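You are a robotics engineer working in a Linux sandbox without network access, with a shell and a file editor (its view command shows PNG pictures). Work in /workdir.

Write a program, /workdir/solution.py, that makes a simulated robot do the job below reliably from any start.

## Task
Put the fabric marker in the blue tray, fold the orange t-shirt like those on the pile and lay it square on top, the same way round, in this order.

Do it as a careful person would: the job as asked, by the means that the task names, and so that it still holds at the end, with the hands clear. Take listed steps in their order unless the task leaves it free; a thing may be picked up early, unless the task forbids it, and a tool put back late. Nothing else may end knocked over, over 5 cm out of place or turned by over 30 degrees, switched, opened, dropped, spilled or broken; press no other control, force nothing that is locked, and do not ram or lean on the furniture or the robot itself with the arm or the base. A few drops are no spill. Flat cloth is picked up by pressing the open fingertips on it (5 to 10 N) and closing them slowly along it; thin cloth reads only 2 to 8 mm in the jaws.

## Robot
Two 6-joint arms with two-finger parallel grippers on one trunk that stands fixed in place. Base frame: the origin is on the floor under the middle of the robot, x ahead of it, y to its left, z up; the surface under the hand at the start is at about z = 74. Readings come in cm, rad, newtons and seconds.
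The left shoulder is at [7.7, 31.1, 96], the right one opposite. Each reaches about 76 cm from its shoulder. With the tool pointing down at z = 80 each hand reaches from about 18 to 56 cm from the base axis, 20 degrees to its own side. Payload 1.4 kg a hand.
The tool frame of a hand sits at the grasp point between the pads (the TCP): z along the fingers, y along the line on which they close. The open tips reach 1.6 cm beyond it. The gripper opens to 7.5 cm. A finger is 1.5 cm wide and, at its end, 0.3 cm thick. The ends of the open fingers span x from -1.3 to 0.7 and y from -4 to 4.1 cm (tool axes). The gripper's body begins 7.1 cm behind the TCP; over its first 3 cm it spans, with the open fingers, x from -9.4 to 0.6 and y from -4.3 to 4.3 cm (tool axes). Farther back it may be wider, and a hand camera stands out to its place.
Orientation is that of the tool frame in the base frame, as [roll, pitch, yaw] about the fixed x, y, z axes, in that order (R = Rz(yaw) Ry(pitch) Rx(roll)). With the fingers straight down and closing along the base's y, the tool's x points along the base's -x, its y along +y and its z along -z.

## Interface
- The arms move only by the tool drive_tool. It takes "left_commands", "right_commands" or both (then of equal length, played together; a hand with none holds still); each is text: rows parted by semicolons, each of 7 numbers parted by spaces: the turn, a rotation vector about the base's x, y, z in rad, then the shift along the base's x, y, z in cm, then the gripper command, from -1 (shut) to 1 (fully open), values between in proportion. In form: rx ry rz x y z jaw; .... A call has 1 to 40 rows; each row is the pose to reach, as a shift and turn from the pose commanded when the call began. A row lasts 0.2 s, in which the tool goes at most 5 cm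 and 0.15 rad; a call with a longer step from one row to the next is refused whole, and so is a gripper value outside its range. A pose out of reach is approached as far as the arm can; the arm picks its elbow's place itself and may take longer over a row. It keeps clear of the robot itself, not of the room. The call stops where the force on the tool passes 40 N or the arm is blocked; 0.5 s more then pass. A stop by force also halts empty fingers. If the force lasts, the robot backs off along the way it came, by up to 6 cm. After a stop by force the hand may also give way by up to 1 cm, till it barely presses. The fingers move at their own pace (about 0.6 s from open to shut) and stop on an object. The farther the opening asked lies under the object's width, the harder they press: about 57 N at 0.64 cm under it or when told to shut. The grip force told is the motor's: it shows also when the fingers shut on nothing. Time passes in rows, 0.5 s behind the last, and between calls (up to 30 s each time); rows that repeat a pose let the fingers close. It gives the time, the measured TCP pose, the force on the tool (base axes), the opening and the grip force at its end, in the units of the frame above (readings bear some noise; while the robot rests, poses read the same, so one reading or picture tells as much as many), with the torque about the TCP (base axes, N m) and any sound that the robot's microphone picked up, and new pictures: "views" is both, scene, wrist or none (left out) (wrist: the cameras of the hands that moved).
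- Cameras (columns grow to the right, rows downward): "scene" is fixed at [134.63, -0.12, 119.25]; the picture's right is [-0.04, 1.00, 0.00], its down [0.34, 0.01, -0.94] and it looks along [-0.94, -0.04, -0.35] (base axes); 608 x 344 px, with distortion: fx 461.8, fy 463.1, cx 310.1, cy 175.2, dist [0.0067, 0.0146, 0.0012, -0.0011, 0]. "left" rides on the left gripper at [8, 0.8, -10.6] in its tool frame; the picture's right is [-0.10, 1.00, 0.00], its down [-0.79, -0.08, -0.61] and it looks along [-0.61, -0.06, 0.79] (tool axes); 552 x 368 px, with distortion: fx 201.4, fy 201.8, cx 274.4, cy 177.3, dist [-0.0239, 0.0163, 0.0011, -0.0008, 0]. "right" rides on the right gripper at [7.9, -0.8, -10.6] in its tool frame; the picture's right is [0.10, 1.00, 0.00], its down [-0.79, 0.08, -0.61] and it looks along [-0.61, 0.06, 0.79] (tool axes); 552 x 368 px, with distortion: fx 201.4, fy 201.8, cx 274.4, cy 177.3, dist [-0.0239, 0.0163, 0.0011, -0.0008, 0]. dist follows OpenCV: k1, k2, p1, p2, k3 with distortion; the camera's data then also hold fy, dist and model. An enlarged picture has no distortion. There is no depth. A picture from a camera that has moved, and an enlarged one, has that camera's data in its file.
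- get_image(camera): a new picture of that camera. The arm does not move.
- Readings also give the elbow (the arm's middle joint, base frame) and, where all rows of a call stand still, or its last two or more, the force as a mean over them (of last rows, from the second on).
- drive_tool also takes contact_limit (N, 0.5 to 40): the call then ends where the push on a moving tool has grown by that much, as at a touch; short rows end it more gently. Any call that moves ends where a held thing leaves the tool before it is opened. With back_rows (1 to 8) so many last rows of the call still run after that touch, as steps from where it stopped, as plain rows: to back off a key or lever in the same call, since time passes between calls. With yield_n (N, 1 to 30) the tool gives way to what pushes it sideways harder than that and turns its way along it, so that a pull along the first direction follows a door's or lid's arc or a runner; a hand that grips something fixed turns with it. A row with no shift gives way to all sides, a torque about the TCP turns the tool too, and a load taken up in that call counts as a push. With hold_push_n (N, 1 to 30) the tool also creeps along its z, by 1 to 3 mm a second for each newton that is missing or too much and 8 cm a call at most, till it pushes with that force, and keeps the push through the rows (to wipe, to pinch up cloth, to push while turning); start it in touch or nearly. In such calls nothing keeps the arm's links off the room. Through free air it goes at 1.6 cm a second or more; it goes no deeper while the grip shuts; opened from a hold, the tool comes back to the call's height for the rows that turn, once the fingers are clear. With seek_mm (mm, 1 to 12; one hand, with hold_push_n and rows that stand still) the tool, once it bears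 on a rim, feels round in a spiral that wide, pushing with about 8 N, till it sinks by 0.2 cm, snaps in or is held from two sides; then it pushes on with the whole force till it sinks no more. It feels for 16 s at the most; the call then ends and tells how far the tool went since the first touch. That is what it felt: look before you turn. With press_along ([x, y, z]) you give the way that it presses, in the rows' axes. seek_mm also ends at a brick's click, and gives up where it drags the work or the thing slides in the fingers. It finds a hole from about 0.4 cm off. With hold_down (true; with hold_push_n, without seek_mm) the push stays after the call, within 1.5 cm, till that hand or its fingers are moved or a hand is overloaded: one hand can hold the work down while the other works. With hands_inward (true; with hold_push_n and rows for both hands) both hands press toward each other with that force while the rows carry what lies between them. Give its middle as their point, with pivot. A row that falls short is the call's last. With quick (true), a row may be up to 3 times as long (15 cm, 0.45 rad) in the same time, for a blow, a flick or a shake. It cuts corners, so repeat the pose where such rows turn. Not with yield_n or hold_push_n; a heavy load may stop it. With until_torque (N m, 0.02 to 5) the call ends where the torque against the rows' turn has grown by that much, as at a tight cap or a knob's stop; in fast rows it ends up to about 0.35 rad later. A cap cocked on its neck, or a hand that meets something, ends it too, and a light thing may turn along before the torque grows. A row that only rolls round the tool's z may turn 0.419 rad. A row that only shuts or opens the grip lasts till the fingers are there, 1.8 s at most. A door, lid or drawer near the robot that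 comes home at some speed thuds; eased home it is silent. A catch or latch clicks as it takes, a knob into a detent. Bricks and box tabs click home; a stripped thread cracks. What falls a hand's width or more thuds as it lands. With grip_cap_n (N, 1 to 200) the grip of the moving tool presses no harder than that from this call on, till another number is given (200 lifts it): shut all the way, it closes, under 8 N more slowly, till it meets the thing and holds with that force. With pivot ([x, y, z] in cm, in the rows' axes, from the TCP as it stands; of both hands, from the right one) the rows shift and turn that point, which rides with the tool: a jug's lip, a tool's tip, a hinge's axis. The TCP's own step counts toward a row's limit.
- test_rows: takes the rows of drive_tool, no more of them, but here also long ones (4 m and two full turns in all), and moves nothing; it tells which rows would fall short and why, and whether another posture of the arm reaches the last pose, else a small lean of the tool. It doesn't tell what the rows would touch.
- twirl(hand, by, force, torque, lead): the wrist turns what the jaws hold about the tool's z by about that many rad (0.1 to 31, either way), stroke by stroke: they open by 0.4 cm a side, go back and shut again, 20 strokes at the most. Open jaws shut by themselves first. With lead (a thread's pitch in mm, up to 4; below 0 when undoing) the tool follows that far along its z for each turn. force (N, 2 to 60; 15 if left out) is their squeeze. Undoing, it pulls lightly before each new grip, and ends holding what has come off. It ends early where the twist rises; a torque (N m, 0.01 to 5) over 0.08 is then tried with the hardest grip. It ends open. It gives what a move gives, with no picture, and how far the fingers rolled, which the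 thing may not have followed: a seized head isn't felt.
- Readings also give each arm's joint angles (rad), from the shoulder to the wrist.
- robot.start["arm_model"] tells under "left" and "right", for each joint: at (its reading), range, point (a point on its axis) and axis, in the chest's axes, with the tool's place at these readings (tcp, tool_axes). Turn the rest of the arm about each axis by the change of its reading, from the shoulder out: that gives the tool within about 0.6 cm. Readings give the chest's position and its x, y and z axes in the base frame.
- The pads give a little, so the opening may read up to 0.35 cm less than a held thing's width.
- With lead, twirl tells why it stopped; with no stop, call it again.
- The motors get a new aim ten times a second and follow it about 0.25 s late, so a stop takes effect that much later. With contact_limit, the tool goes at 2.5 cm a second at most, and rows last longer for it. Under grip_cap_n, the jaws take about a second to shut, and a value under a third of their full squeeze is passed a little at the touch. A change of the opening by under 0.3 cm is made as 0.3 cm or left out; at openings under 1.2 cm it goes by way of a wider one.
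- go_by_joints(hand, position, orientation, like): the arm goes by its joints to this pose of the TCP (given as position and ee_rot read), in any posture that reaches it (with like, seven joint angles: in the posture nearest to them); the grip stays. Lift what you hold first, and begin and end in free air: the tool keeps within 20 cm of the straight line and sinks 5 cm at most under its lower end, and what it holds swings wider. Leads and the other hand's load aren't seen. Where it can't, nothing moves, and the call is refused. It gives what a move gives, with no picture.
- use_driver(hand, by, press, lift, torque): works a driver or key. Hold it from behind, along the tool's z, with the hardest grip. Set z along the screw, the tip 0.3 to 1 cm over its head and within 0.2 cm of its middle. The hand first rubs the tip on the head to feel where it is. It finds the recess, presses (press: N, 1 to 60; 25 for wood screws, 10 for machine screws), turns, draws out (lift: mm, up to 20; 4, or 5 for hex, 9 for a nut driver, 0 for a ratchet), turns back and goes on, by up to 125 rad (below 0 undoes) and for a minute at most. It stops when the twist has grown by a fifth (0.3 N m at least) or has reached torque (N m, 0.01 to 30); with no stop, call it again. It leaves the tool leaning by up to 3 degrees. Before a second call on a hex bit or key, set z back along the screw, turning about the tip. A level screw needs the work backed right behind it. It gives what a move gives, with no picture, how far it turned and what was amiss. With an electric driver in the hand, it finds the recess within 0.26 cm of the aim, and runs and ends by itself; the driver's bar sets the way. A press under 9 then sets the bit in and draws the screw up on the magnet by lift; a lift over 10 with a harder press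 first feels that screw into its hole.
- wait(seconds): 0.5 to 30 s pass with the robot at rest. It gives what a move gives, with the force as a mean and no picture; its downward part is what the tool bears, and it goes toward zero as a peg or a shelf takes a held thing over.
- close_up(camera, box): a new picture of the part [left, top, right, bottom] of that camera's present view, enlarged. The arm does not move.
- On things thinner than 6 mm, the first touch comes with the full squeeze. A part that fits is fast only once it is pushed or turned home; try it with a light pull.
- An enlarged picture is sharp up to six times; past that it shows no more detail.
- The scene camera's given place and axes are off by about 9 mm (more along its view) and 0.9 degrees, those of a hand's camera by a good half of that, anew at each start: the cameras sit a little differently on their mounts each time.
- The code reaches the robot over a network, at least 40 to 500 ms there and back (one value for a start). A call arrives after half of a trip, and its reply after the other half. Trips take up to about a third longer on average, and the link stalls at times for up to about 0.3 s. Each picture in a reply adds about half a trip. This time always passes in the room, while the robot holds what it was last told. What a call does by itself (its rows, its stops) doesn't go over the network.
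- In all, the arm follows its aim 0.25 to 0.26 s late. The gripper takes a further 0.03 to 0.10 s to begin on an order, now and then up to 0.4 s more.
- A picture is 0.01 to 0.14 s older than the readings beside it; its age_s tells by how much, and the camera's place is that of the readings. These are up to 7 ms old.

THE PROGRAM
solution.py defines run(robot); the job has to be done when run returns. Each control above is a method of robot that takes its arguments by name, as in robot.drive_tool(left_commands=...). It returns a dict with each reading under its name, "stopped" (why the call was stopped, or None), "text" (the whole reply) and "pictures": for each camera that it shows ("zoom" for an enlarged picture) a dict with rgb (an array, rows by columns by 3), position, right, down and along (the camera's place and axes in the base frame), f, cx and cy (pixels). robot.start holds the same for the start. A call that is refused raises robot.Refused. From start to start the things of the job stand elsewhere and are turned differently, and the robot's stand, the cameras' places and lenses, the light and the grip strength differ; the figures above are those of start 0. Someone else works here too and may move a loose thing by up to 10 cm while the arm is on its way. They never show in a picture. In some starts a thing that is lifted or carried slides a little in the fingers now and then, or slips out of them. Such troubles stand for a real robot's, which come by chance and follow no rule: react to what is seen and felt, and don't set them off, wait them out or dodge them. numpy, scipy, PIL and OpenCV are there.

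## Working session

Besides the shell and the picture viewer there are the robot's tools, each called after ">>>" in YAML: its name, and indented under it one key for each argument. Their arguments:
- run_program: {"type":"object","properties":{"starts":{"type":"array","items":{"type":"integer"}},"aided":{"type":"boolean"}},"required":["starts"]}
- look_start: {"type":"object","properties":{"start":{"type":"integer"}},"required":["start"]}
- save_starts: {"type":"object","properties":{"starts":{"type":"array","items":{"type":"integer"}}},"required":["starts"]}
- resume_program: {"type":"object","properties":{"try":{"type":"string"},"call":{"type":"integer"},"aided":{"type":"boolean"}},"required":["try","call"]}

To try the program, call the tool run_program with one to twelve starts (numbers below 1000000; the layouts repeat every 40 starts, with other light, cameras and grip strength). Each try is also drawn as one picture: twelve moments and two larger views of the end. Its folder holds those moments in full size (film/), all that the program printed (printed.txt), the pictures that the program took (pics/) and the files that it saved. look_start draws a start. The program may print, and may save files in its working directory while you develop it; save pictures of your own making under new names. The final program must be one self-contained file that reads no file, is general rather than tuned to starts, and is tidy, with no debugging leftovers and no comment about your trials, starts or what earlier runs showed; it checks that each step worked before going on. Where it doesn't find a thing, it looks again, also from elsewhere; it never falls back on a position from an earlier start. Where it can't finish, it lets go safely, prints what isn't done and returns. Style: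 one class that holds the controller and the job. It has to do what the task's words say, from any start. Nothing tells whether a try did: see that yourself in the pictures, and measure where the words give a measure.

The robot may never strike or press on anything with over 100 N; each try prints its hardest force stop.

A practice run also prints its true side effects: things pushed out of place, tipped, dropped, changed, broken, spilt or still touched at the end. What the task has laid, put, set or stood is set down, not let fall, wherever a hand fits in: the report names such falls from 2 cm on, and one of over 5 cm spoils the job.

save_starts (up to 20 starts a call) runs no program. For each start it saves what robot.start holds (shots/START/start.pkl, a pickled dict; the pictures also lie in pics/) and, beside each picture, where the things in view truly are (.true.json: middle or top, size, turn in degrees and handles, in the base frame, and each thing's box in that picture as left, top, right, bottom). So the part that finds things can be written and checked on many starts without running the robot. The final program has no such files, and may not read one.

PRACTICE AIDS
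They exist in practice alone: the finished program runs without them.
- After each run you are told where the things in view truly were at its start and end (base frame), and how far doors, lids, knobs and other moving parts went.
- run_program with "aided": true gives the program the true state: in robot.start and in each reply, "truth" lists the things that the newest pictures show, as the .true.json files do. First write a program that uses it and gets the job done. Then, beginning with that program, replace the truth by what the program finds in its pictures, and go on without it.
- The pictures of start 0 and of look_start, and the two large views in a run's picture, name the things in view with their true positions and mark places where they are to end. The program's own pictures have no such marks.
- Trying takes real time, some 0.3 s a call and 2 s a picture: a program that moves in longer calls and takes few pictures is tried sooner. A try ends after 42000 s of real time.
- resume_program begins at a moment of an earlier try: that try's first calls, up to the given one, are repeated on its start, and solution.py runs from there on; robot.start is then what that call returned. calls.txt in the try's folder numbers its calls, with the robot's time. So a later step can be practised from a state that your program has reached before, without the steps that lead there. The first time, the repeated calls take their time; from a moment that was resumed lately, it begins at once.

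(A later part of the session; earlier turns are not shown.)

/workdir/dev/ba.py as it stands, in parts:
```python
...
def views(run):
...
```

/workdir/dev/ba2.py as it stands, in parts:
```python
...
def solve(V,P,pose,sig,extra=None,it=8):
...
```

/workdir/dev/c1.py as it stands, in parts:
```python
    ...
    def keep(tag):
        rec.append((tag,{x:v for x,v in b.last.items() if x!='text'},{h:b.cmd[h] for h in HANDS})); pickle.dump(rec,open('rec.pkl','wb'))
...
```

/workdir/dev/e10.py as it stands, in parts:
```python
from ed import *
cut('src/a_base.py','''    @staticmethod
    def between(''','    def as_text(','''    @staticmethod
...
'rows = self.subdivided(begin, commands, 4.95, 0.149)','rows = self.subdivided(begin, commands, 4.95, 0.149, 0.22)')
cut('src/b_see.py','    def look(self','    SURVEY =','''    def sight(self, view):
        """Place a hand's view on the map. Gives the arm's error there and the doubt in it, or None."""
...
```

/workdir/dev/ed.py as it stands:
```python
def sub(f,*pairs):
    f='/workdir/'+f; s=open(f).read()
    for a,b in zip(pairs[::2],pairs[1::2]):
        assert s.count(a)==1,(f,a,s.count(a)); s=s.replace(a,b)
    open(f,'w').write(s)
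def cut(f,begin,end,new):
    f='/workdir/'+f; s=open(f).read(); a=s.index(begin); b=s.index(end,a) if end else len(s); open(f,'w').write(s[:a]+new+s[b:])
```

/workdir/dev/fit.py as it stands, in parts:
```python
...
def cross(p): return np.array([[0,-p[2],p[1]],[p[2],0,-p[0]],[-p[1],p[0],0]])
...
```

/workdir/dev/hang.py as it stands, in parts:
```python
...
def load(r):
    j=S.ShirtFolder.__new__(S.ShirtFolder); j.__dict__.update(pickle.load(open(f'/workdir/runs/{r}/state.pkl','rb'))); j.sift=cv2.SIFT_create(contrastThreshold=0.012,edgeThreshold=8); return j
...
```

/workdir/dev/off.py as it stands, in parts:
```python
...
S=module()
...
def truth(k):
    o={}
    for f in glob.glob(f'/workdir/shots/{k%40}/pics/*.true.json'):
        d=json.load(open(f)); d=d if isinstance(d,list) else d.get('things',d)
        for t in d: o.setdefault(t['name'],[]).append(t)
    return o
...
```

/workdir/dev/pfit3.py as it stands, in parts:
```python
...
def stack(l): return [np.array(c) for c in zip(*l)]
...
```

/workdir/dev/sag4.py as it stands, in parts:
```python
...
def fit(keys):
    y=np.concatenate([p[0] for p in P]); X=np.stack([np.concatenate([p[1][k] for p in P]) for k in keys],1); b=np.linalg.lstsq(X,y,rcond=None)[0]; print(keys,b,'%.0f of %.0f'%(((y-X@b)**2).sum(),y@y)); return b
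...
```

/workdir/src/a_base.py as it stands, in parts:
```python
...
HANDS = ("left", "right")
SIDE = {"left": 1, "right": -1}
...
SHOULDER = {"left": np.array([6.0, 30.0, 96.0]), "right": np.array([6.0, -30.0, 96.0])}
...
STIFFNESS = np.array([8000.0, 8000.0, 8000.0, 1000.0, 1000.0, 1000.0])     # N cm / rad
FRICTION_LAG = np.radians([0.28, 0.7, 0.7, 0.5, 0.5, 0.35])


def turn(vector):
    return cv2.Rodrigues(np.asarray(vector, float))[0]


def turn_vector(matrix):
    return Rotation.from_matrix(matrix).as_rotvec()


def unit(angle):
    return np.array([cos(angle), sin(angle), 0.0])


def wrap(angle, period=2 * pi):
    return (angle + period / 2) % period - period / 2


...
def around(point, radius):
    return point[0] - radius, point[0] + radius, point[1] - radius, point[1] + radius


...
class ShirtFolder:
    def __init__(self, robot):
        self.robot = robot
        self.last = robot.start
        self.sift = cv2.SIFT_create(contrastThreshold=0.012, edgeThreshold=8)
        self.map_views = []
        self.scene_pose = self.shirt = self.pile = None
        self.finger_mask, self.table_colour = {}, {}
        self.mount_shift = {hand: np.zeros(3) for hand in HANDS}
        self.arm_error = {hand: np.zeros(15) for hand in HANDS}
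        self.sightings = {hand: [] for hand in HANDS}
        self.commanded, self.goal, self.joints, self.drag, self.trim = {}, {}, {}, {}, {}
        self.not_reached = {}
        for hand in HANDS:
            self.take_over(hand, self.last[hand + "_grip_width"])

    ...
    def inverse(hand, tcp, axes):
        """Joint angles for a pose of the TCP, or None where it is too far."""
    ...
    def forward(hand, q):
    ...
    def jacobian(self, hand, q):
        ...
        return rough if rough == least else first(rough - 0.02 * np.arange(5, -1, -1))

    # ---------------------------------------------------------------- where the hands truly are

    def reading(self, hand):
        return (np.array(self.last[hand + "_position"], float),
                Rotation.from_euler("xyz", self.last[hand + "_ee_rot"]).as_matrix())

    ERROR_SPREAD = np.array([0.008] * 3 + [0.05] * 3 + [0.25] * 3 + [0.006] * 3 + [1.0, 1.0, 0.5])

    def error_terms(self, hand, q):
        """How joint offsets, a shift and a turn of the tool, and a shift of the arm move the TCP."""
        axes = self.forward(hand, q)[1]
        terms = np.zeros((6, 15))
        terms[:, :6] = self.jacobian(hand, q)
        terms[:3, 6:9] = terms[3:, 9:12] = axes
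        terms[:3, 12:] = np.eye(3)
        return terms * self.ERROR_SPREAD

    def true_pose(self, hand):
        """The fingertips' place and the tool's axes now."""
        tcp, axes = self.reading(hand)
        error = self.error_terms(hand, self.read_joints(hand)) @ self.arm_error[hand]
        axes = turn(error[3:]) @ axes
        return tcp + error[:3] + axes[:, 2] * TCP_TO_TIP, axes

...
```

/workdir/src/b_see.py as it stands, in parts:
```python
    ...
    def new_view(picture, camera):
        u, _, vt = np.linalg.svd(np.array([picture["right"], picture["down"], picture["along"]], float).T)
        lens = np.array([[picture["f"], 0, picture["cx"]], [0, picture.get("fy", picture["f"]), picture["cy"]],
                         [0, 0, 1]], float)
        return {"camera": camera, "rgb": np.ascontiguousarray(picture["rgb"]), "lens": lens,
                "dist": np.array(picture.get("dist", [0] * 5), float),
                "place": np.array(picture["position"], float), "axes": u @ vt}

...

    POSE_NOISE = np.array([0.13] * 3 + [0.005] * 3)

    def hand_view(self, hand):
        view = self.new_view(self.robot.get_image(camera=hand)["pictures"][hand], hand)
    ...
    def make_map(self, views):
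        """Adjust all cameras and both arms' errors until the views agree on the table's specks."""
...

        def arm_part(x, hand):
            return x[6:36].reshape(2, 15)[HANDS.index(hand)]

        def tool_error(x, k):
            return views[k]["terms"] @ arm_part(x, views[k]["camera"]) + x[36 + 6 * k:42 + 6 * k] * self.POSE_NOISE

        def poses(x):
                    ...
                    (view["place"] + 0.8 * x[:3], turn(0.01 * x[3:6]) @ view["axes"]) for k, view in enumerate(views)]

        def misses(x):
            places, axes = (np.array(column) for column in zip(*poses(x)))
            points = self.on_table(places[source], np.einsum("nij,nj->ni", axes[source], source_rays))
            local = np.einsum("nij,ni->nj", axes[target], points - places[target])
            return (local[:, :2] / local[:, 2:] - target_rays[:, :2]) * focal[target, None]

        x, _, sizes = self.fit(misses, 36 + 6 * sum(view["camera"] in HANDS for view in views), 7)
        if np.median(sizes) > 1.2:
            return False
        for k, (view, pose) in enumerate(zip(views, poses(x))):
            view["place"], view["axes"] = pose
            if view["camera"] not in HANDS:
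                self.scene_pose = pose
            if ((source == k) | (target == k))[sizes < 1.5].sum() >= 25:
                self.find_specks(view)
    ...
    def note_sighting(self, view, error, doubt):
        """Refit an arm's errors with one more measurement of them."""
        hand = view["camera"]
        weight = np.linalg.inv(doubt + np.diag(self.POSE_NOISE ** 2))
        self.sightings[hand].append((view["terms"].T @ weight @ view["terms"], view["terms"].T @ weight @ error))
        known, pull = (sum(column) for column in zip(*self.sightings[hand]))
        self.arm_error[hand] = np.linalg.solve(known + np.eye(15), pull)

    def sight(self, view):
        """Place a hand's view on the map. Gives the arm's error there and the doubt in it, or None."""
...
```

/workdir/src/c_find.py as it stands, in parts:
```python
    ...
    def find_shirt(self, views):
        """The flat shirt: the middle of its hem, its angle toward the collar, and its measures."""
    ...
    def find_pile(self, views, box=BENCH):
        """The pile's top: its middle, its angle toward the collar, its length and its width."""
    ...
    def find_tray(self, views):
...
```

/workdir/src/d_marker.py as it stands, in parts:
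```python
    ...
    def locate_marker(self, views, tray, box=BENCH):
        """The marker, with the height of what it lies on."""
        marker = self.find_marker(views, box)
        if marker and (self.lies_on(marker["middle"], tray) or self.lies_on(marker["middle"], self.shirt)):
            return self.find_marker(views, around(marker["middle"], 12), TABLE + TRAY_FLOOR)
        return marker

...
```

```bash
cd /workdir; ls runs/022_start14 runs/022_start14/pics | head -60; head -c 5000 runs/022_start14/out.txt; grep -c . runs/022_start14/out.txt
```

```text
runs/022_start14:
calls.txt
film
film.png
out.txt
pics
printed.txt
solution.py
state.pkl

runs/022_start14/pics:
000_left.json
000_left.png
000_right.json
000_right.png
000_scene.json
000_scene.png
002_left.json
002_left.png
003_right.json
003_right.png
006_left.json
006_left.png
007_right.json
007_right.png
010_left.json
010_left.png
011_right.json
011_right.png
014_left.json
014_left.png
015_right.json
015_right.png
017_left.json
017_left.png
018_right.json
018_right.png
020_zoom.json
020_zoom.png
021_zoom.json
021_zoom.png
024_left.json
024_left.png
036_left.json
036_left.png
039_zoom.json
039_zoom.png
040_zoom.json
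040_zoom.png
043_right.json
043_right.png
051_zoom.json
051_zoom.png
056_right.json
056_right.png
059_zoom.json
059_zoom.png
060_zoom.json
060_zoom.png
063_left.json
layout 14 {'taut': 1.7, 'hemlow': 1.6}
tour:621 t=3.7 real=9 | l [33.1 38. 97.9] d[ 0.1 0. -0.1] a0 w7.50 Fz-0 | r [ 30.9 -27. 99.8] d[-0.1 0. -0.2] a3 w7.50 Fz1
tour:621 t=8.9 real=23 | l [46.2 32. 96.1] d[0.2 0. 0.1] a1 w7.50 Fz1 | r [ 49.1 -34. 96.1] d[0.1 0. 0.1] a0 w7.50 Fz-1
tour:621 t=14.0 real=40 | l [42.9 14. 96.1] d[-0.1 -0. 0.1] a1 w7.50 Fz-2 | r [ 42.1 -16. 95.9] d[ 0.1 0. -0.1] a0 w7.50 Fz-2
tour:621 t=19.8 real=54 | l [30.9 14.1 94.9] d[-0.1 0.1 -0.1] a0 w7.50 Fz1 | r [ 29.9 -20.1 94.9] d[-0.1 -0.1 -0.1] a0 w7.50 Fz0
rest:615 t=24.3 real=66 | l [27.1 45. 98.9] d[ 0.1 0. -0.1] a0 w7.50 Fz-1 | r [ 27.1 -45. 98.9] d[ 0.1 -0. -0.1] a0 w7.50 Fz-0
  > shirt {'hem': [19.2, -0.08, 74.23], 'angle': 0.07, 'length': 44.0, 'half_span': 25.48}
  > pile {'middle': [30.96, -36.65, 79.6], 'angle': 0.08, 'length': 21.78, 'width': 17.86}
  > tray {'middle': [58.4, -36.18, 74.4], 'angle': 1.98, 'length': 19.96, 'width': 9.39}
  > marker {'middle': [44.08, 34.99, 74.0], 'angle': 2.36, 'score': 1.3}
  > hold right None
  > hold left [-0.78  0.    0.  ]
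  > hold left [-0.78  0.    0.  ]
pick_marker:941 t=41.7 real=128 | l [43.9 34.8 82.3] d[-0.2 -0.1 -0. ] a0 w7.50 Fz0
  > sight left 0.0
pick_marker:951 t=44.0 real=135 | l [44.1 35.1 78.3] d[-0. 0. -0.] a1 w4.40 Fz2
lower:962 t=46.8 real=142 | l [44.1 35. 74.4] d[-0. -0. 0.] a0 w4.40 Fz1
pick_marker:954 t=48.4 real=147 | l [44.1 35. 74.3] d[-0.1 0. -0. ] a1 w1.50 Fz2
pick_marker:957 t=50.2 real=153 | l [44.2 35. 78.5] d[ 0.1 -0.1 -0.1] a1 w1.50 Fz-0
  > hold left [1.19 0.   0.  ]
carry_marker:982 t=56.7 real=173 | l [27.9 24.9 78.5] d[-0.1 -0.1 -0. ] a1 w1.50 Fz-1
lower:962 t=59.5 real=181 | l [27.8 24.9 74.3] d[-0.2 -0.1 0. ] a1 w1.50 Fz3
set_marker_down:991 t=61.9 real=188 | l [28.3 25. 78.5] d[ 0.3 -0. 0.1] a1 w2.60 Fz-1
rise:1009 t=64.0 real=194 | l [28.2 25. 88.5] d[ 0.2 -0. 0.1] a1 w7.48 Fz-0
  > sight left 0.1
rise:1011 t=68.5 real=204 | l [27.1 45. 99. ] d[ 0.1 0. -0. ] a0 w7.48 Fz-1
  > tray {'middle': [58.4, -36.17, 74.4], 'angle': 1.98, 'length': 19.98, 'width': 9.39}
  > hold right [1.2 0.5 0. ]
  > hold right [1.2 0.5 0. ]
pick_marker:941 t=76.2 real=224 | r [26.3 21.5 81.5] d[-0.2 -0. 0.1] a0 w7.50 Fz1
  > sight right None
pick_marker:951 t=79.3 real=233 | r [27.7 25.6 78.1] d[-0. 0.2 0.1] a0 w4.50 Fz1
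lower:962 t=82.1 real=239 | r [28.4 27.2 75.5] d[-0. 0. 1.1] a0 w4.50 Fz5
pick_marker:954 t=83.8 real=244 | r [28.1 27.5 75.5] d[-0.3 0.3 1.1] a1 w1.82 Fz4
pick_marker:957 t=85.8 real=250 | r [28.2 27.1 78.1] d[-0.3 -0.1 -0.5] a1 w1.82 Fz0
  > hold right [-1.16  0.5   0.  ]
carry_marker:982 t=93.6 real=276 | r [ 58.6 -36.5 79.1] d[ 0.1 -0.1 0.1] a0 w1.82 Fz-0
lower:962 t=97.1 real=290 | r [ 58.3 -36.4 75.8] d[-0.2 -0.1 1.1] a0 w1.80 Fz7
set_marker_down:991 t=99.4 real=297 | r [ 57.4 -34.7 77.7] d[-0.3 -0. -0.6] a1 w2.90 Fz0
rise:1009 t=101.6 real=303 | r [ 56.3 -31.5 86.9] d[-0.1 0. -0.6] a1 w7.48 Fz-2
  > sight right None
rise:1011 t=106.3 real=315 | r [ 26.9 -45. 98.8] d[-0.1 0. -0.2] a1 w7.48 Fz-0
  > tray {'middle': [58.42, -36.21, 74.4], 'angle': 1.98, 'length': 19.89, 'width': 9.37}
tour:621 t=112.2 real=332 | l [32.9 38. 97.9] d[-0.1 -0. -0.1] a1 w7.48 Fz0 | r [ 30.9 -27. 99.9] d[-0.1 -0. -0.1] a3 w7.48 Fz0
  > sight left 0.2
  > sight right 0.1
tour:621 t=118.3 real=351 | l [46. 31.9 96.1] d[ 0. -0.1 0.1] a1 w7.48 Fz-1 | r [ 49. -34. 96.] d[ 0. -0. 0.] a0 w7.48 Fz-0
  > sight left 0.1
  > sight right 0.1
tour:621 t=124.1 real=369 | l [42.9 14. 96.1] d[-0.1 0. 0.1] a2 w7.48 Fz-0 | r [ 42. -16. 95.9] d[-0. 0. -0.1] a0 w7.48 Fz-1
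  > sight left 0.1
  > sight right 0.1
tour:621 t=130.4 real=389 | l [31. 14. 94.9] d[-0. 0. -0.1] a0 w7.48 Fz1 | r [ 29.8 -20.1 94.8] d[-0.2 -0.1 -0.2] a0 w7.48 Fz2
  > sight left 0.1
  > sight right 0.1
rest:615 t=135.5 real=404 | l [26.9 45.1 99. ] d[-0.1 0.1 -0. ] a0 w7.48 Fz-1 | r [ 27. -45.2 98.9] d[-0. -0.2 -0.1] a0 w7.48 Fz-1
  > sight left 0.2
  > sight right 0.1
  > marker {'middle': [57.89, -34.3, 74.4], 'angle': 1.85, 'score': 1.47}
fold_sides:1103 t=145.2 real=436 | l [59.6 10.8 83.6] d[-0.1 -0.1 0.2] a0 w3.16 Fz0 | r [24.7 -2.9 82.9] d[-0.1 -0.2 -0.1] a1 w3.76 Fz1
  > sight left 0.4
  > sight right 0.5
fold_sides:1114 t=150.9 real=453 | l [59.7 10.7 76.6] d[-0. -0.1 0.2] a0 w3.16 Fz1 | r [21. 8. 77.] d[ 0. 0. -0.1] a0 w3.76 Fz1
pinch:1066 t=152.0 real=456 | l [59.7 10.7 76.6] d[-0. -0.1 0.2] a0 w3.16 Fz1 | r [21.1 8.1 77. ] d[ 0.1 0.1 -0. ] a0 w3.76 Fz0
press:1061 t=161.8 real=911 | l [59.8 10.8 74.3] d[0. 0. 0.3] a0 w0.36 Fz12 | r [20.8 7.9 75.2] d[-0.2 -0.1 0.5] a0 w0.44 Fz13
pinch:1073 t=163.8 real=1010 | l [59.6 10.9 74.8] d[-0.2 0.1 -0.2] a0 w0.36 Fz-0 | r [20.7 7.9 75.7] d[-0.4 -0.1 0. ] a1 w0.28 Fz0
fold_sides:1120 t=165.5 real=1098 | l [59.3 11. 78.2] d[-0.5 0.2 -0.8] a1 w0.34 Fz-1 | r [21.1 5.5 78.9] d[-0.1 -0. -0.4] a0 w0.28 Fz-0
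fold_sides:1136 t=169.6 real=1243 | l [ 52.2 23.4 108. ] d[-0.4 -0.3 -0.5] a16 w0.34 Fz2 | r [ 22. -2. 106.7] d[ 0.4 0.3 -0.2] a29 w0.28 Fz-1
fold_sides:1138 t=173.1 real=193
```

```bash
cd /workdir/dev; cat > mk.py <<'E'
from hang import *
import glob,os
np.set_printoptions(precision=2,suppress=True,linewidth=200)
for d in sorted(glob.glob('/workdir/runs/02[12]*')):
    j=load(os.path.basename(d)); k=j.keep
    if 'final' not in k: continue
    Z=[z for z in k['zooms']]; t=j.find_tray(k['survey'][-2:])
    m=j.locate_marker(k['final'],t,S.around(t['middle'],14))
    T={x['name']:x for x in k['truth final']}; M=T['fabric marker']; Y=T['blue tray']; c=np.array(Y.get('top',Y.get('centre'))); a=np.radians(Y['yaw'])
    dm=np.array(M['centre'])-c
    o='%s tray %.1f %.1f true along %.1f across %.1f turn %.0f z %.1f'%(d[-11:],t['length'],t['width'],dm@S.unit(a),dm@S.unit(a+np.pi/2),np.degrees(S.wrap(np.radians(M['yaw'])-a,np.pi)),M['centre'][2])
    if m:
        a2=a+S.wrap(t['angle']-a,np.pi); e=m['middle']-t['middle']; o+=' | seen %.1f %.1f %.0f'%(e@S.unit(a2),e@S.unit(a2+np.pi/2),np.degrees(S.wrap(m['angle']-a2,np.pi)))
    print(o,'sights',[('surprise' in v) for v in k['final'][:2]])
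E
python3 mk.py
```

```text
/021_start0 tray 19.9 9.4 true along -0.3 across -0.4 turn -1 z 75.2 | seen -0.5 -0.3 -3 sights [True, True]
/021_start1 tray 19.0 9.5 true along -1.1 across -0.4 turn 1 z 75.2 | seen -0.6 -0.2 -2 sights [True, True]
/021_start2 tray 18.7 9.3 true along -0.2 across -0.7 turn 1 z 75.2 | seen -0.1 -0.6 0 sights [True, True]
/021_start3 tray 19.3 9.4 true along 0.1 across -0.6 turn 1 z 75.2 | seen 0.3 -0.3 -1 sights [True, True]
021_start34 tray 19.3 9.5 true along -0.2 across -0.3 turn 0 z 75.2 | seen -0.6 -0.3 6 sights [True, True]
021_start35 tray 19.0 9.4 true along -0.4 across 0.1 turn 2 z 75.2 | seen -0.0 -0.3 -2 sights [True, True]
021_start37 tray 18.9 9.2 true along -0.2 across -0.1 turn 0 z 75.2 | seen -0.1 -0.4 4 sights [True, True]
/021_start4 tray 20.1 9.3 true along 0.7 across -0.2 turn 0 z 75.2 | seen 0.6 -0.1 -3 sights [True, True]
/021_start5 tray 19.3 9.4 true along 0.5 across -0.7 turn 0 z 75.2 | seen 0.4 -0.4 -2 sights [True, True]
/021_start6 tray 19.4 9.3 true along -0.2 across -0.5 turn 0 z 75.2 | seen -0.2 -0.0 -6 sights [True, True]
/021_start7 tray 19.6 9.5 true along -0.0 across -1.0 turn 1 z 75.2 | seen -0.1 -0.6 -2 sights [True, True]
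/021_start8 tray 19.2 9.2 true along 0.0 across -0.5 turn 1 z 75.2 | seen -0.3 -0.1 3 sights [True, True]
022_start10 tray 18.7 9.5 true along -0.1 across -0.1 turn 0 z 75.2 | seen -0.5 -0.5 1 sights [True, True]
022_start11 tray 18.5 9.3 true along 0.5 across 0.1 turn -1 z 75.2 | seen 0.7 -0.2 -5 sights [True, True]
022_start12 tray 19.7 9.4 true along -0.5 across -0.6 turn 0 z 75.2 | seen -0.3 -0.2 -3 sights [True, True]
022_start13 tray 20.1 9.5 true along -0.1 across -0.6 turn -2 z 75.2 | seen -0.3 -0.5 -0 sights [True, True]
022_start14 tray 20.0 9.4 true along -2.6 across -0.7 turn 2 z 76.5 | seen -2.0 0.5 -7 sights [True, True]
022_start15 tray 19.0 9.5 true along -0.4 across 0.3 turn 2 z 75.2 | seen -0.6 -0.5 3 sights [True, True]
022_start16 tray 18.8 8.5 true along -0.3 across -0.9 turn -1 z 75.2 | seen 0.3 -0.6 -6 sights [True, True]
022_start17 tray 19.4 9.4 true along -0.1 across -0.2 turn 0 z 75.2 | seen -0.3 -0.4 -7 sights [True, True]
022_start18 tray 19.3 9.5 true along 0.4 across -1.0 turn 0 z 75.2 | seen 0.3 -0.6 -3 sights [True, True]
022_start19 tray 18.5 9.2 true along 0.4 across -0.9 turn 0 z 75.2 | seen 0.3 -0.7 -0 sights [True, True]
022_start20 tray 19.6 9.6 true along 1.0 across -0.6 turn 0 z 75.2 | seen 0.8 -0.2 -2 sights [True, True]
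/022_start9 tray 19.5 9.4 true along 0.1 across -0.7 turn 1 z 75.2 | seen -0.0 -0.6 -2 sights [True, True]
```

```bash
cd /workdir/dev; cat >> sag4.py <<'E'
print()
def feats(h,q,tcp):
    Jq=J.jacobian(h,q); f={'g%d'%i:-Jq[:,i]*Jq[2,i]/1000 for i in (1,3,4)}
    r=tcp-S.SHOULDER[h]; rot=lambda a:np.r_[np.cross(a,r),a]; s=S.SIDE[h]
    f['bx']=rot(np.array([1.,0,0]))*-r[1]/1000; f['by']=rot(np.array([0,1.,0]))*r[0]/1000; f['q0']=Jq[:,0]*q[0]/100
    f['tx']=rot(np.array([1.,0,0]))*s/100; f['ty']=rot(np.array([0,1.,0]))/100
    f['roll']=rot(S.unit(q[0]))*q[0]/100; f['q4']=Jq[:,4]*q[0]/100
    f['z00']=np.array([0,0,1.,0,0,0])*q[0]**2; f['z0']=np.array([0,0,1.,0,0,0])*q[0]*s
    f['zz']=np.array([0,0,1.,0,0,0])*(tcp[2]-95)/100; f['xx']=np.array([1.,0,0,0,0,0])*(tcp[0]-40)/100; f['yy']=np.array([0,1.,0,0,0,0])*(tcp[1])/100
    return f
P=[]
for n,h,rows in D:
    T=np.vstack([r[2] for r in rows]); C=T@T.T+np.diag(np.tile(N**2,len(rows))); W=np.linalg.inv(np.linalg.cholesky(C))
    F=[feats(h,r[0],r[3]) for r in rows]; P.append((W@np.concatenate([r[1] for r in rows]),{k:W@np.concatenate([f[k] for f in F]) for k in F[0]},h))
for k in P[0][1]:
    if k[0]!='g': fit(['g1','g3','g4',k])
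fit(list(P[0][1]))
E
python3 sag4.py | tail -14
```

```text
['g1', 'g3', 'g4', 'bx'] [0.12 0.51 0.31 0.23] 2176 of 4078
['g1', 'g3', 'g4', 'by'] [ 0.36  0.51  0.51 -0.23] 2182 of 4078
['g1', 'g3', 'g4', 'q0'] [ 0.2   0.66  0.55 -0.4 ] 2797 of 4078
['g1', 'g3', 'g4', 'tx'] [0.17 0.64 0.53 0.29] 2852 of 4078
['g1', 'g3', 'g4', 'ty'] [ 0.22  0.49  0.52 -1.19] 1877 of 4078
['g1', 'g3', 'g4', 'roll'] [ 0.21  0.67  0.56 -1.15] 2204 of 4078
['g1', 'g3', 'g4', 'q4'] [ 0.2   0.67  0.58 -1.12] 2185 of 4078
['g1', 'g3', 'g4', 'z00'] [ 0.17  0.69  0.52 -0.28] 2724 of 4078
['g1', 'g3', 'g4', 'z0'] [0.18 0.7  0.5  0.12] 2862 of 4078
['g1', 'g3', 'g4', 'zz'] [0.15 0.75 0.49 1.15] 2802 of 4078
['g1', 'g3', 'g4', 'xx'] [ 0.21  0.63  0.52 -0.14] 2956 of 4078
['g1', 'g3', 'g4', 'yy'] [ 0.2   0.62  0.51 -0.48] 2843 of 4078
['g1', 'g3', 'g4', 'bx', 'by', 'q0', 'tx', 'ty', 'roll', 'q4', 'z00', 'z0', 'zz', 'xx', 'yy'] [-0.08  0.52  0.31  0.29  0.25 -0.18  0.02 -0.78 -0.15 -0.15  0.   -0.01  0.45 -0.09 -0.11] 1755 of 4078
```

```bash
cd /workdir/dev; cat > sag5.py <<'E'
from off import *
D=pickle.load(open('sag.pkl','rb')); J=S.ShirtFolder.__new__(S.ShirtFolder); N=S.ShirtFolder.POSE_NOISE
def feats(h,q,tcp):
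    Jq=J.jacobian(h,q); f={'g%d'%i:-Jq[:,i]*Jq[2,i]/1000 for i in (1,2,3,4)}
    r=tcp-S.SHOULDER[h]; rot=lambda a:np.r_[np.cross(a,r),a]; s=S.SIDE[h]
    f['tx']=rot(np.array([1.,0,0]))/100; f['ty']=rot(np.array([0,1.,0]))/100; f['txs']=f['tx']*s
    f['bx']=rot(np.array([1.,0,0]))*-r[1]/1000; f['by']=rot(np.array([0,1.,0]))*r[0]/1000; f['q0']=Jq[:,0]*q[0]/100
    for i in range(6): f['o%d'%i]=Jq[:,i]/100
    for i in range(3): f['s%d'%i]=np.eye(6)[i]; f['ss%d'%i]=np.eye(6)[i]*s
    return f
FS=[[feats(h,r[0],r[3]) for r in rows] for n,h,rows in D]
def model(rand):
    P=[];ld=0
    for (n,h,rows),F in zip(D,FS):
        T=np.vstack([np.c_[(r[2],*[f[k]*s for k,s in rand.items()])] for r,f in zip(rows,F)]); C=T@T.T+np.diag(np.tile(N**2,len(rows))); L=np.linalg.cholesky(C); W=np.linalg.inv(L); ld+=2*np.log(np.diag(L)/np.tile(N,len(rows))).sum()
        P.append((W@np.concatenate([r[1] for r in rows]),{k:W@np.concatenate([f[k] for f in F]) for k in F[0]},h))
    return P,ld
def fit(P,keys):
    P,ld=P; y=np.concatenate([p[0] for p in P]); X=np.stack([np.concatenate([p[1][k] for p in P]) for k in keys],1); b=np.linalg.lstsq(X,y,rcond=None)[0]; c=((y-X@b)**2).sum(); print(keys,b,'%.0f  +ld %.0f'%(c,c+ld)); return b
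P=model({})
for k in FS[0][0]:
    if k not in ('g1','g3','g4','ty'): fit(P,['g1','g3','g4','ty',k])
for r in ({'tx':.3},{'ty':.3},{'tx':.3,'ty':.3},{'tx':.6,'ty':.6},{'g1':.05}):
    print(r,end=' '); fit(model(r),['g1','g3','g4','ty'])
def cv(ks,b,rand):
    out=[]
    for (n,h,rows),F in zip(D,FS):
        K=np.eye(15+len(rand)); p=np.zeros(len(K))
        for (q,e,T,tcp,sur),f in zip(rows,F):
            e=e-sum(f[k]*x for k,x in zip(ks,b)); T=np.c_[(T,*[f[k]*s for k,s in rand.items()])]
            if sur: out.append((h=='left',*tcp,*(e-T@np.linalg.solve(K,p))))
            W=np.diag(1/N**2); K=K+T.T@W@T; p=p+T.T@W@e
    o=np.array(out); far=np.hypot(o[:,1]-6,o[:,2]-np.where(o[:,0]>0,30,-30))
    print('rms',np.sqrt((o[:,4:7]**2).mean(0)),np.degrees(np.sqrt((o[:,7:]**2).mean(0))))
    for lo,hi in((0,25),(25,35),(35,45),(45,55),(55,90)):
        for L in(1,0):
            m=(far>lo)&(far<=hi)&(o[:,0]==L)
            if m.sum(): print('   ',lo,hi,'LR'[1-L],m.sum(),o[m,4:7].mean(0),o[m,4:7].std(0))
ks=['g1','g3','g4','ty']; r={'tx':.3,'ty':.3}; cv(ks,fit(model(r),ks),r)
E
python3 sag5.py
```

```text
['g1', 'g3', 'g4', 'ty', 'g2'] [ 0.23  0.51  0.52 -1.19 -0.02] 1877  +ld 5900
['g1', 'g3', 'g4', 'ty', 'tx'] [ 0.23  0.49  0.52 -1.2   0.02] 1877  +ld 5899
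['g1', 'g3', 'g4', 'ty', 'txs'] [ 0.22  0.49  0.52 -1.18  0.03] 1876  +ld 5899
['g1', 'g3', 'g4', 'ty', 'bx'] [ 0.22  0.49  0.51 -1.16  0.01] 1877  +ld 5900
['g1', 'g3', 'g4', 'ty', 'by'] [ 0.22  0.5   0.52 -1.2   0.  ] 1877  +ld 5900
['g1', 'g3', 'g4', 'ty', 'q0'] [ 0.22  0.5   0.54 -1.15 -0.25] 1814  +ld 5837
['g1', 'g3', 'g4', 'ty', 'o0'] [ 0.22  0.5   0.52 -1.19 -0.11] 1876  +ld 5899
['g1', 'g3', 'g4', 'ty', 'o1'] [ 0.21  0.51  0.52 -1.21  0.22] 1874  +ld 5897
['g1', 'g3', 'g4', 'ty', 'o2'] [ 0.23  0.5   0.51 -1.19  0.14] 1876  +ld 5899
['g1', 'g3', 'g4', 'ty', 'o3'] [ 0.23  0.5   0.52 -1.19  0.82] 1875  +ld 5898
['g1', 'g3', 'g4', 'ty', 'o4'] [ 0.22  0.49  0.52 -1.19  0.1 ] 1877  +ld 5900
['g1', 'g3', 'g4', 'ty', 'o5'] [ 0.22  0.49  0.52 -1.19 -0.61] 1876  +ld 5899
['g1', 'g3', 'g4', 'ty', 's0'] [ 0.22  0.49  0.52 -1.19 -0.01] 1877  +ld 5900
['g1', 'g3', 'g4', 'ty', 'ss0'] [ 0.22  0.49  0.52 -1.19  0.09] 1877  +ld 5899
['g1', 'g3', 'g4', 'ty', 's1'] [ 0.22  0.49  0.52 -1.19  0.02] 1877  +ld 5900
['g1', 'g3', 'g4', 'ty', 'ss1'] [ 0.23  0.49  0.52 -1.19  0.15] 1876  +ld 5898
['g1', 'g3', 'g4', 'ty', 's2'] [ 0.22  0.5   0.52 -1.19  0.08] 1876  +ld 5899
['g1', 'g3', 'g4', 'ty', 'ss2'] [ 0.22  0.49  0.52 -1.19  0.  ] 1877  +ld 5900
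{'tx': 0.3} ['g1', 'g3', 'g4', 'ty'] [ 0.22  0.5   0.52 -1.19] 1802  +ld 5900
{'ty': 0.3} ['g1', 'g3', 'g4', 'ty'] [ 0.22  0.5   0.52 -1.17] 1807  +ld 5876
{'tx': 0.3, 'ty': 0.3} ['g1', 'g3', 'g4', 'ty'] [ 0.22  0.5   0.52 -1.17] 1751  +ld 5893
{'tx': 0.6, 'ty': 0.6} ['g1', 'g3', 'g4', 'ty'] [ 0.22  0.5   0.52 -1.15] 1704  +ld 5982
{'g1': 0.05} ['g1', 'g3', 'g4', 'ty'] [ 0.22  0.49  0.52 -1.19] 1865  +ld 5911
['g1', 'g3', 'g4', 'ty'] [ 0.22  0.5   0.52 -1.17] 1751  +ld 5893
rms [0.19 0.11 0.11] [0.19 0.19 0.17]
    0 25 L 36 [-0.07  0.02 -0.06] [0.08 0.06 0.07]
    0 25 R 64 [-0.01 -0.04  0.04] [0.06 0.06 0.06]
    25 35 L 49 [-0.06 -0.02 -0.02] [0.09 0.07 0.06]
    25 35 R 81 [ 0.07 -0.05 -0.04] [0.07 0.08 0.09]
    35 45 L 20 [-0.07  0.01 -0.01] [0.07 0.06 0.04]
    35 45 R 2 [-0.    0.03 -0.03] [0.03 0.02 0.02]
    45 55 L 10 [-0.13 -0.1  -0.09] [0.09 0.09 0.08]
    45 55 R 73 [-0.01 -0.06 -0.05] [0.11 0.1  0.13]
    55 90 L 36 [-0.23 -0.04 -0.04] [0.48 0.19 0.1 ]
    55 90 R 24 [-0.04 -0.02 -0.11] [0.16 0.14 0.18]
```

```bash
cd /workdir/dev; cp -r ../src /tmp/src022; python3 - <<'E'
from ed import *
sub('src/a_base.py',
'''FRICTION_LAG = np.radians([0.28, 0.7, 0.7, 0.5, 0.5, 0.35])
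''','''FRICTION_LAG = np.radians([0.28, 0.7, 0.7, 0.5, 0.5, 0.35])
SAG = np.array([0.0, 2.2e-4, 0.0, 5e-4, 5e-4, 0.0])                         # unread give, rad / cm of lever

# An arm's errors: joint offsets, the tool's shift and turn, the shoulder's shift and tilt, the share of SAG.
ERROR_SPREAD = np.array([0.008] * 3 + [0.05] * 3 + [0.25] * 3 + [0.006] * 3 + [1.0, 1.0, 0.5] + [0.003] * 2 + [0.1])
ERROR_MEAN = np.array([0.0] * 16 + [-0.012, 1.0]) / ERROR_SPREAD
POSE_NOISE = np.array([0.13] * 3 + [0.005] * 3)
''',
'{hand: np.zeros(15) for hand in HANDS}','{hand: ERROR_MEAN for hand in HANDS}')
cut('src/a_base.py','    ERROR_SPREAD = np.array([0.008]','    def true_pose','''    def error_terms(self, hand, q):
        """How each of an arm's errors, as large as its spread, shifts and turns the TCP."""
        tcp, axes = self.forward(hand, q)
        terms = np.zeros((6, len(ERROR_SPREAD)))
        terms[:, :6] = jacobian = self.jacobian(hand, q)
        terms[:3, 6:9] = terms[3:, 9:12] = axes
        terms[:3, 12:15] = np.eye(3)
        x, y, z = tcp - SHOULDER[hand]
        terms[:, 15:17] = [[0, z], [-z, 0], [y, -x], [1, 0], [0, 1], [0, 0]]
        terms[:, 17] = jacobian @ (-jacobian[2] * SAG)
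        return terms * ERROR_SPREAD

''')
sub('src/b_see.py','''    POSE_NOISE = np.array([0.13] * 3 + [0.005] * 3)

''','',
'''        def arm_part(x, hand):
            return x[6:36].reshape(2, 15)[HANDS.index(hand)]

        def tool_error(x, k):
            return views[k]["terms"] @ arm_part(x, views[k]["camera"]) + x[36 + 6 * k:42 + 6 * k] * self.POSE_NOISE
''','''        common = 6 + 2 * len(ERROR_MEAN)

        def tool_error(x, k):
            arm_error = ERROR_MEAN + x[6:common].reshape(2, -1)[HANDS.index(views[k]["camera"])]
            return views[k]["terms"] @ arm_error + x[common:].reshape(-1, 6)[k] * POSE_NOISE
''',
'self.fit(misses, 36 + 6','self.fit(misses, common + 6',
'np.diag(self.POSE_NOISE ** 2)','np.diag(POSE_NOISE ** 2)',
'np.linalg.solve(known + np.eye(15), pull)','np.linalg.solve(known + np.eye(len(pull)), pull + ERROR_MEAN)')
E
cat > remap.py <<'E'
"""redo the map and the sightings of logged runs with the present model"""
from hang import *
import glob,os,types
from off import truth
def redo(d):
    o=load(os.path.basename(d)); k=int(d.split('start')[1]); r=types.SimpleNamespace(start=pickle.load(open(f'/workdir/shots/{k%40}/start.pkl','rb')))
    j=S.ShirtFolder(r); j.finger_mask=o.finger_mask; j.mount_shift=o.mount_shift; V=o.keep['survey']; sc=j.new_view(r.start['pictures']['scene'],'scene')
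    for v in V+o.keep['looks']:
        if v['camera']=='scene': v['place'],v['axes']=sc['place'],sc['axes']
        else:
            v['q']=j.inverse(v['camera'],v['tcp'],v['tool']); v['terms']=j.error_terms(v['camera'],v['q']); v.pop('surprise',0)
            v['place']=v['tcp']+v['tool']@v['mount'][0]; v['axes']=v['tool']@v['mount'][1]
    assert j.make_map(V)
    sh=j.find_shirt(V); p=j.find_pile(V); t=j.find_tray(V[-2:]); T=truth(k); P=[x for n,x in T.items() if 'pile' in n or 'stack' in n][0][0]; Y=T['blue tray'][0]
    info=np.r_[sh['length'],sh['half_span'],p['middle']-np.array(P.get('top',P.get('centre'))),p['length'],p['width'],(t['middle']-np.array(Y.get('top',Y.get('centre'))))[:2],t['length']]
    for v in o.keep['looks']:
        s=j.sight(v)
        if s and v['surprise']<2: j.note_sighting(v,*s)
    D=[]
    for h in S.HANDS:
        rows=[]
        for v in V+o.keep['looks']:
            if v['camera']!=h or ('surprise' not in v and not any(v is w for w in V)): continue
            A=v['axes']@v['mount'][1].T; rot=S.turn_vector(A@v['tool'].T)
            rows.append((v['q'],np.r_[v['place']-A@(v['mount'][0]+j.mount_shift[h])-v['tcp'],rot],v['terms'][:,:15],v['tcp'],'surprise' in v))
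        D.append((d[-11:],h,rows))
    print(d[-11:],info.round(1),'unplaced',sum('surprise' not in v for v in o.keep['looks']),flush=True)
    return D,(k,j.arm_error,sh,p)
if __name__=='__main__':
    from multiprocessing import Pool
    cv2.setNumThreads(1)
    R=Pool(2).map(redo,sorted(glob.glob('/workdir/runs/02[012]*')),1)
    pickle.dump(sum([r[0] for r in R],[]),open('sag.pkl','wb')); pickle.dump([r[1] for r in R],open('errs18.pkl','wb'))
E
export OMP_NUM_THREADS=1 OPENBLAS_NUM_THREADS=1; cp sag.pkl sag_old.pkl; time python3 remap.py; sed -i 's/S.ShirtFolder.POSE_NOISE/S.POSE_NOISE/' sag*.py; python3 sag5.py | tail -32; cat hem.py | head -30
```

```text
['g1', 'g3', 'g4', 'ty', 'bx'] [ 0.22  0.49  0.51 -1.16  0.01] 1877  +ld 5900
['g1', 'g3', 'g4', 'ty', 'by'] [ 0.22  0.5   0.52 -1.2   0.  ] 1877  +ld 5900
['g1', 'g3', 'g4', 'ty', 'q0'] [ 0.22  0.5   0.54 -1.15 -0.25] 1814  +ld 5837
['g1', 'g3', 'g4', 'ty', 'o0'] [ 0.22  0.5   0.52 -1.19 -0.11] 1876  +ld 5899
['g1', 'g3', 'g4', 'ty', 'o1'] [ 0.21  0.51  0.52 -1.21  0.22] 1874  +ld 5897
['g1', 'g3', 'g4', 'ty', 'o2'] [ 0.23  0.5   0.51 -1.19  0.14] 1876  +ld 5899
['g1', 'g3', 'g4', 'ty', 'o3'] [ 0.23  0.5   0.52 -1.19  0.82] 1875  +ld 5898
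['g1', 'g3', 'g4', 'ty', 'o4'] [ 0.22  0.49  0.52 -1.19  0.1 ] 1877  +ld 5900
['g1', 'g3', 'g4', 'ty', 'o5'] [ 0.22  0.49  0.52 -1.19 -0.61] 1876  +ld 5899
['g1', 'g3', 'g4', 'ty', 's0'] [ 0.22  0.49  0.52 -1.19 -0.01] 1877  +ld 5900
['g1', 'g3', 'g4', 'ty', 'ss0'] [ 0.22  0.49  0.52 -1.19  0.09] 1877  +ld 5899
['g1', 'g3', 'g4', 'ty', 's1'] [ 0.22  0.49  0.52 -1.19  0.02] 1877  +ld 5900
['g1', 'g3', 'g4', 'ty', 'ss1'] [ 0.23  0.49  0.52 -1.19  0.15] 1876  +ld 5898
['g1', 'g3', 'g4', 'ty', 's2'] [ 0.22  0.5   0.52 -1.19  0.08] 1876  +ld 5899
['g1', 'g3', 'g4', 'ty', 'ss2'] [ 0.22  0.49  0.52 -1.19  0.  ] 1877  +ld 5900
{'tx': 0.3} ['g1', 'g3', 'g4', 'ty'] [ 0.22  0.5   0.52 -1.19] 1802  +ld 5900
{'ty': 0.3} ['g1', 'g3', 'g4', 'ty'] [ 0.22  0.5   0.52 -1.17] 1807  +ld 5876
{'tx': 0.3, 'ty': 0.3} ['g1', 'g3', 'g4', 'ty'] [ 0.22  0.5   0.52 -1.17] 1751  +ld 5893
{'tx': 0.6, 'ty': 0.6} ['g1', 'g3', 'g4', 'ty'] [ 0.22  0.5   0.52 -1.15] 1704  +ld 5982
{'g1': 0.05} ['g1', 'g3', 'g4', 'ty'] [ 0.22  0.49  0.52 -1.19] 1865  +ld 5911
['g1', 'g3', 'g4', 'ty'] [ 0.22  0.5   0.52 -1.17] 1751  +ld 5893
rms [0.19 0.11 0.11] [0.19 0.19 0.17]
    0 25 L 36 [-0.07  0.02 -0.06] [0.08 0.06 0.07]
    0 25 R 64 [-0.01 -0.04  0.04] [0.06 0.06 0.06]
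    25 35 L 49 [-0.06 -0.02 -0.02] [0.09 0.07 0.06]
    25 35 R 81 [ 0.07 -0.05 -0.04] [0.07 0.08 0.09]
    35 45 L 20 [-0.07  0.01 -0.01] [0.07 0.06 0.04]
    35 45 R 2 [-0.    0.03 -0.03] [0.03 0.02 0.02]
    45 55 L 10 [-0.13 -0.1  -0.09] [0.09 0.09 0.08]
    45 55 R 73 [-0.01 -0.06 -0.05] [0.11 0.1  0.13]
    55 90 L 36 [-0.23 -0.04 -0.04] [0.48 0.19 0.1 ]
    55 90 R 24 [-0.04 -0.02 -0.11] [0.16 0.14 0.18]
import sys; sys.path.insert(0,'/workdir/dev')
from off import *
import lib,pfit2
X=np.load('/workdir/dev/body.npy'); E=pickle.load(open('/workdir/dev/errs.pkl','rb'))
def beam(h,p,R,w): return pfit2.dist(X,np.array([p]),np.array([R]),np.array([w]),np.array([S.SIDE[h]]))[0]
import pfit3
XA=np.load('/workdir/dev/arms.npy')
def arms(L,R): return pfit3.dist(XA,pfit3.stack([pfit3.pack('left',*L)]),pfit3.stack([pfit3.pack('right',*R)]))[0]
def motor(j,h,tip,ax,push):
    q,lean,_=j.motor_pose(h,tip,ax); q=q-push*j.jacobian(h,q)[2]/S.STIFFNESS; return j.forward(h,q),lean
if __name__=='__main__':
  r=R(); r.start=pickle.load(open('/workdir/shots/0/start.pkl','rb')); j=S.ShirtFolder(r)
  for u,yaw,pit in[(2.5,-.3,-.5),(2.5,-.4,-.5),(2.5,-.4,-.55),(3,-.4,-.5),(3,-.5,-.5),(3.5,-.4,-.45),(3.5,-.5,-.45),(2.5,-.5,-.55),(2.2,-.4,-.55)]:
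    o=[]
    for k,err,sh,_ in E:
        j.arm_error=err; al,ac=S.unit(sh['angle']),S.unit(sh['angle']+np.pi/2); g=sh['hem']+ac*8.4+S.UP*.2
        (rp,l1),(lp,l2)=motor(j,'right',g+al*u+S.UP*(1.3*np.sin(-pit)-.3),S.tool(sh['angle']+yaw,pit),9.5),motor(j,'left',g+al*40.5,S.tool(sh['angle'],.42),9.5)
        r2,l3=motor(j,'right',g+al*u+S.UP*2,S.tool(sh['angle']+yaw,pit),0); l4=motor(j,'left',g+al*40.5+S.UP*2,S.tool(sh['angle'],.42),0)[0]
        o.append([beam('right',*rp,3.9),beam('right',*r2,3.9),arms(lp,rp),arms(l4,r2),arms(lp,r2),-l1,-l2,-l3])
    print(u,yaw,pit,np.min(o,0),np.median(o,0)[:5])multiprocessing.pool.RemoteTraceback: 
"""
Traceback (most recent call last):
  File "/workdir/dev/remap.py", line 14, in redo
    sh=j.find_shirt(V); p=j.find_pile(V); t=j.find_tray(V[-2:]); T=truth(k); P=[x for n,x in T.items() if 'pile' in n or 'stack' in n][0][0]; Y=T['blue tray'][0]
                          ~~~~~~~~~~~^^^
  File "S", line 784, in find_pile
  File "S", line 766, in find_chest
TypeError: 'NoneType' object is not subscriptable
"""

The above exception was the direct cause of the following exception:

Traceback (most recent call last):
  File "/workdir/dev/remap.py", line 32, in <module>
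    R=Pool(2).map(redo,sorted(glob.glob('/workdir/runs/02[012]*')),1)
TypeError: 'NoneType' object is not subscriptable

real	3m15.282s
user	5m25.259s
sys	0m49.357s
```

```bash
cd /workdir/dev; python3 -c "
from off import *
T=truth(3); print({n:{a:b for a,b in x[0].items() if a in('top','centre','size','yaw')} for n,x in T.items()})"; cat errs.py
```

```text
{'fabric marker': {'centre': [37.6, 32.4, 74.8], 'size': [13.6, 2.0, 1.7], 'yaw': 11.0}, 'blue tray': {'top': [60.4, -40.7, 74.4], 'size': [17.0, 7.0], 'yaw': -66.0}, 'orange t-shirt': {'centre': [42.8, 1.0, 74.2]}, 'folded orange t-shirt': {'centre': [30.8, -32.2, 79.2], 'size': [18.9, 22.9, 2.1], 'yaw': -92.0}}
import pickle,glob,sys,os; sys.path.insert(0,'/workdir/dev')
from off import *
E=[]
for f in sorted(glob.glob('/workdir/runs/01[569]_start*/state.pkl')+glob.glob('/workdir/runs/0[2-9]*_start*/state.pkl')):
    d=pickle.load(open(f,'rb'))
    if d.get('pile'): E.append((int(f.split('start')[-1].split('/')[0]),d['arm_error'],{k:v for k,v in d['shirt'].items() if k in('hem','angle')},d['pile']))
for k in KS:
    j,v=survey(k); s=j.shirt=j.find_shirt(v); E.append((k,j.arm_error,{a:s[a] for a in('hem','angle')},j.find_pile(v)))
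E=list({e[0]:e for e in E}.values()); pickle.dump(E,open('/workdir/dev/errs.pkl','wb')); print([e[0] for e in E])
```

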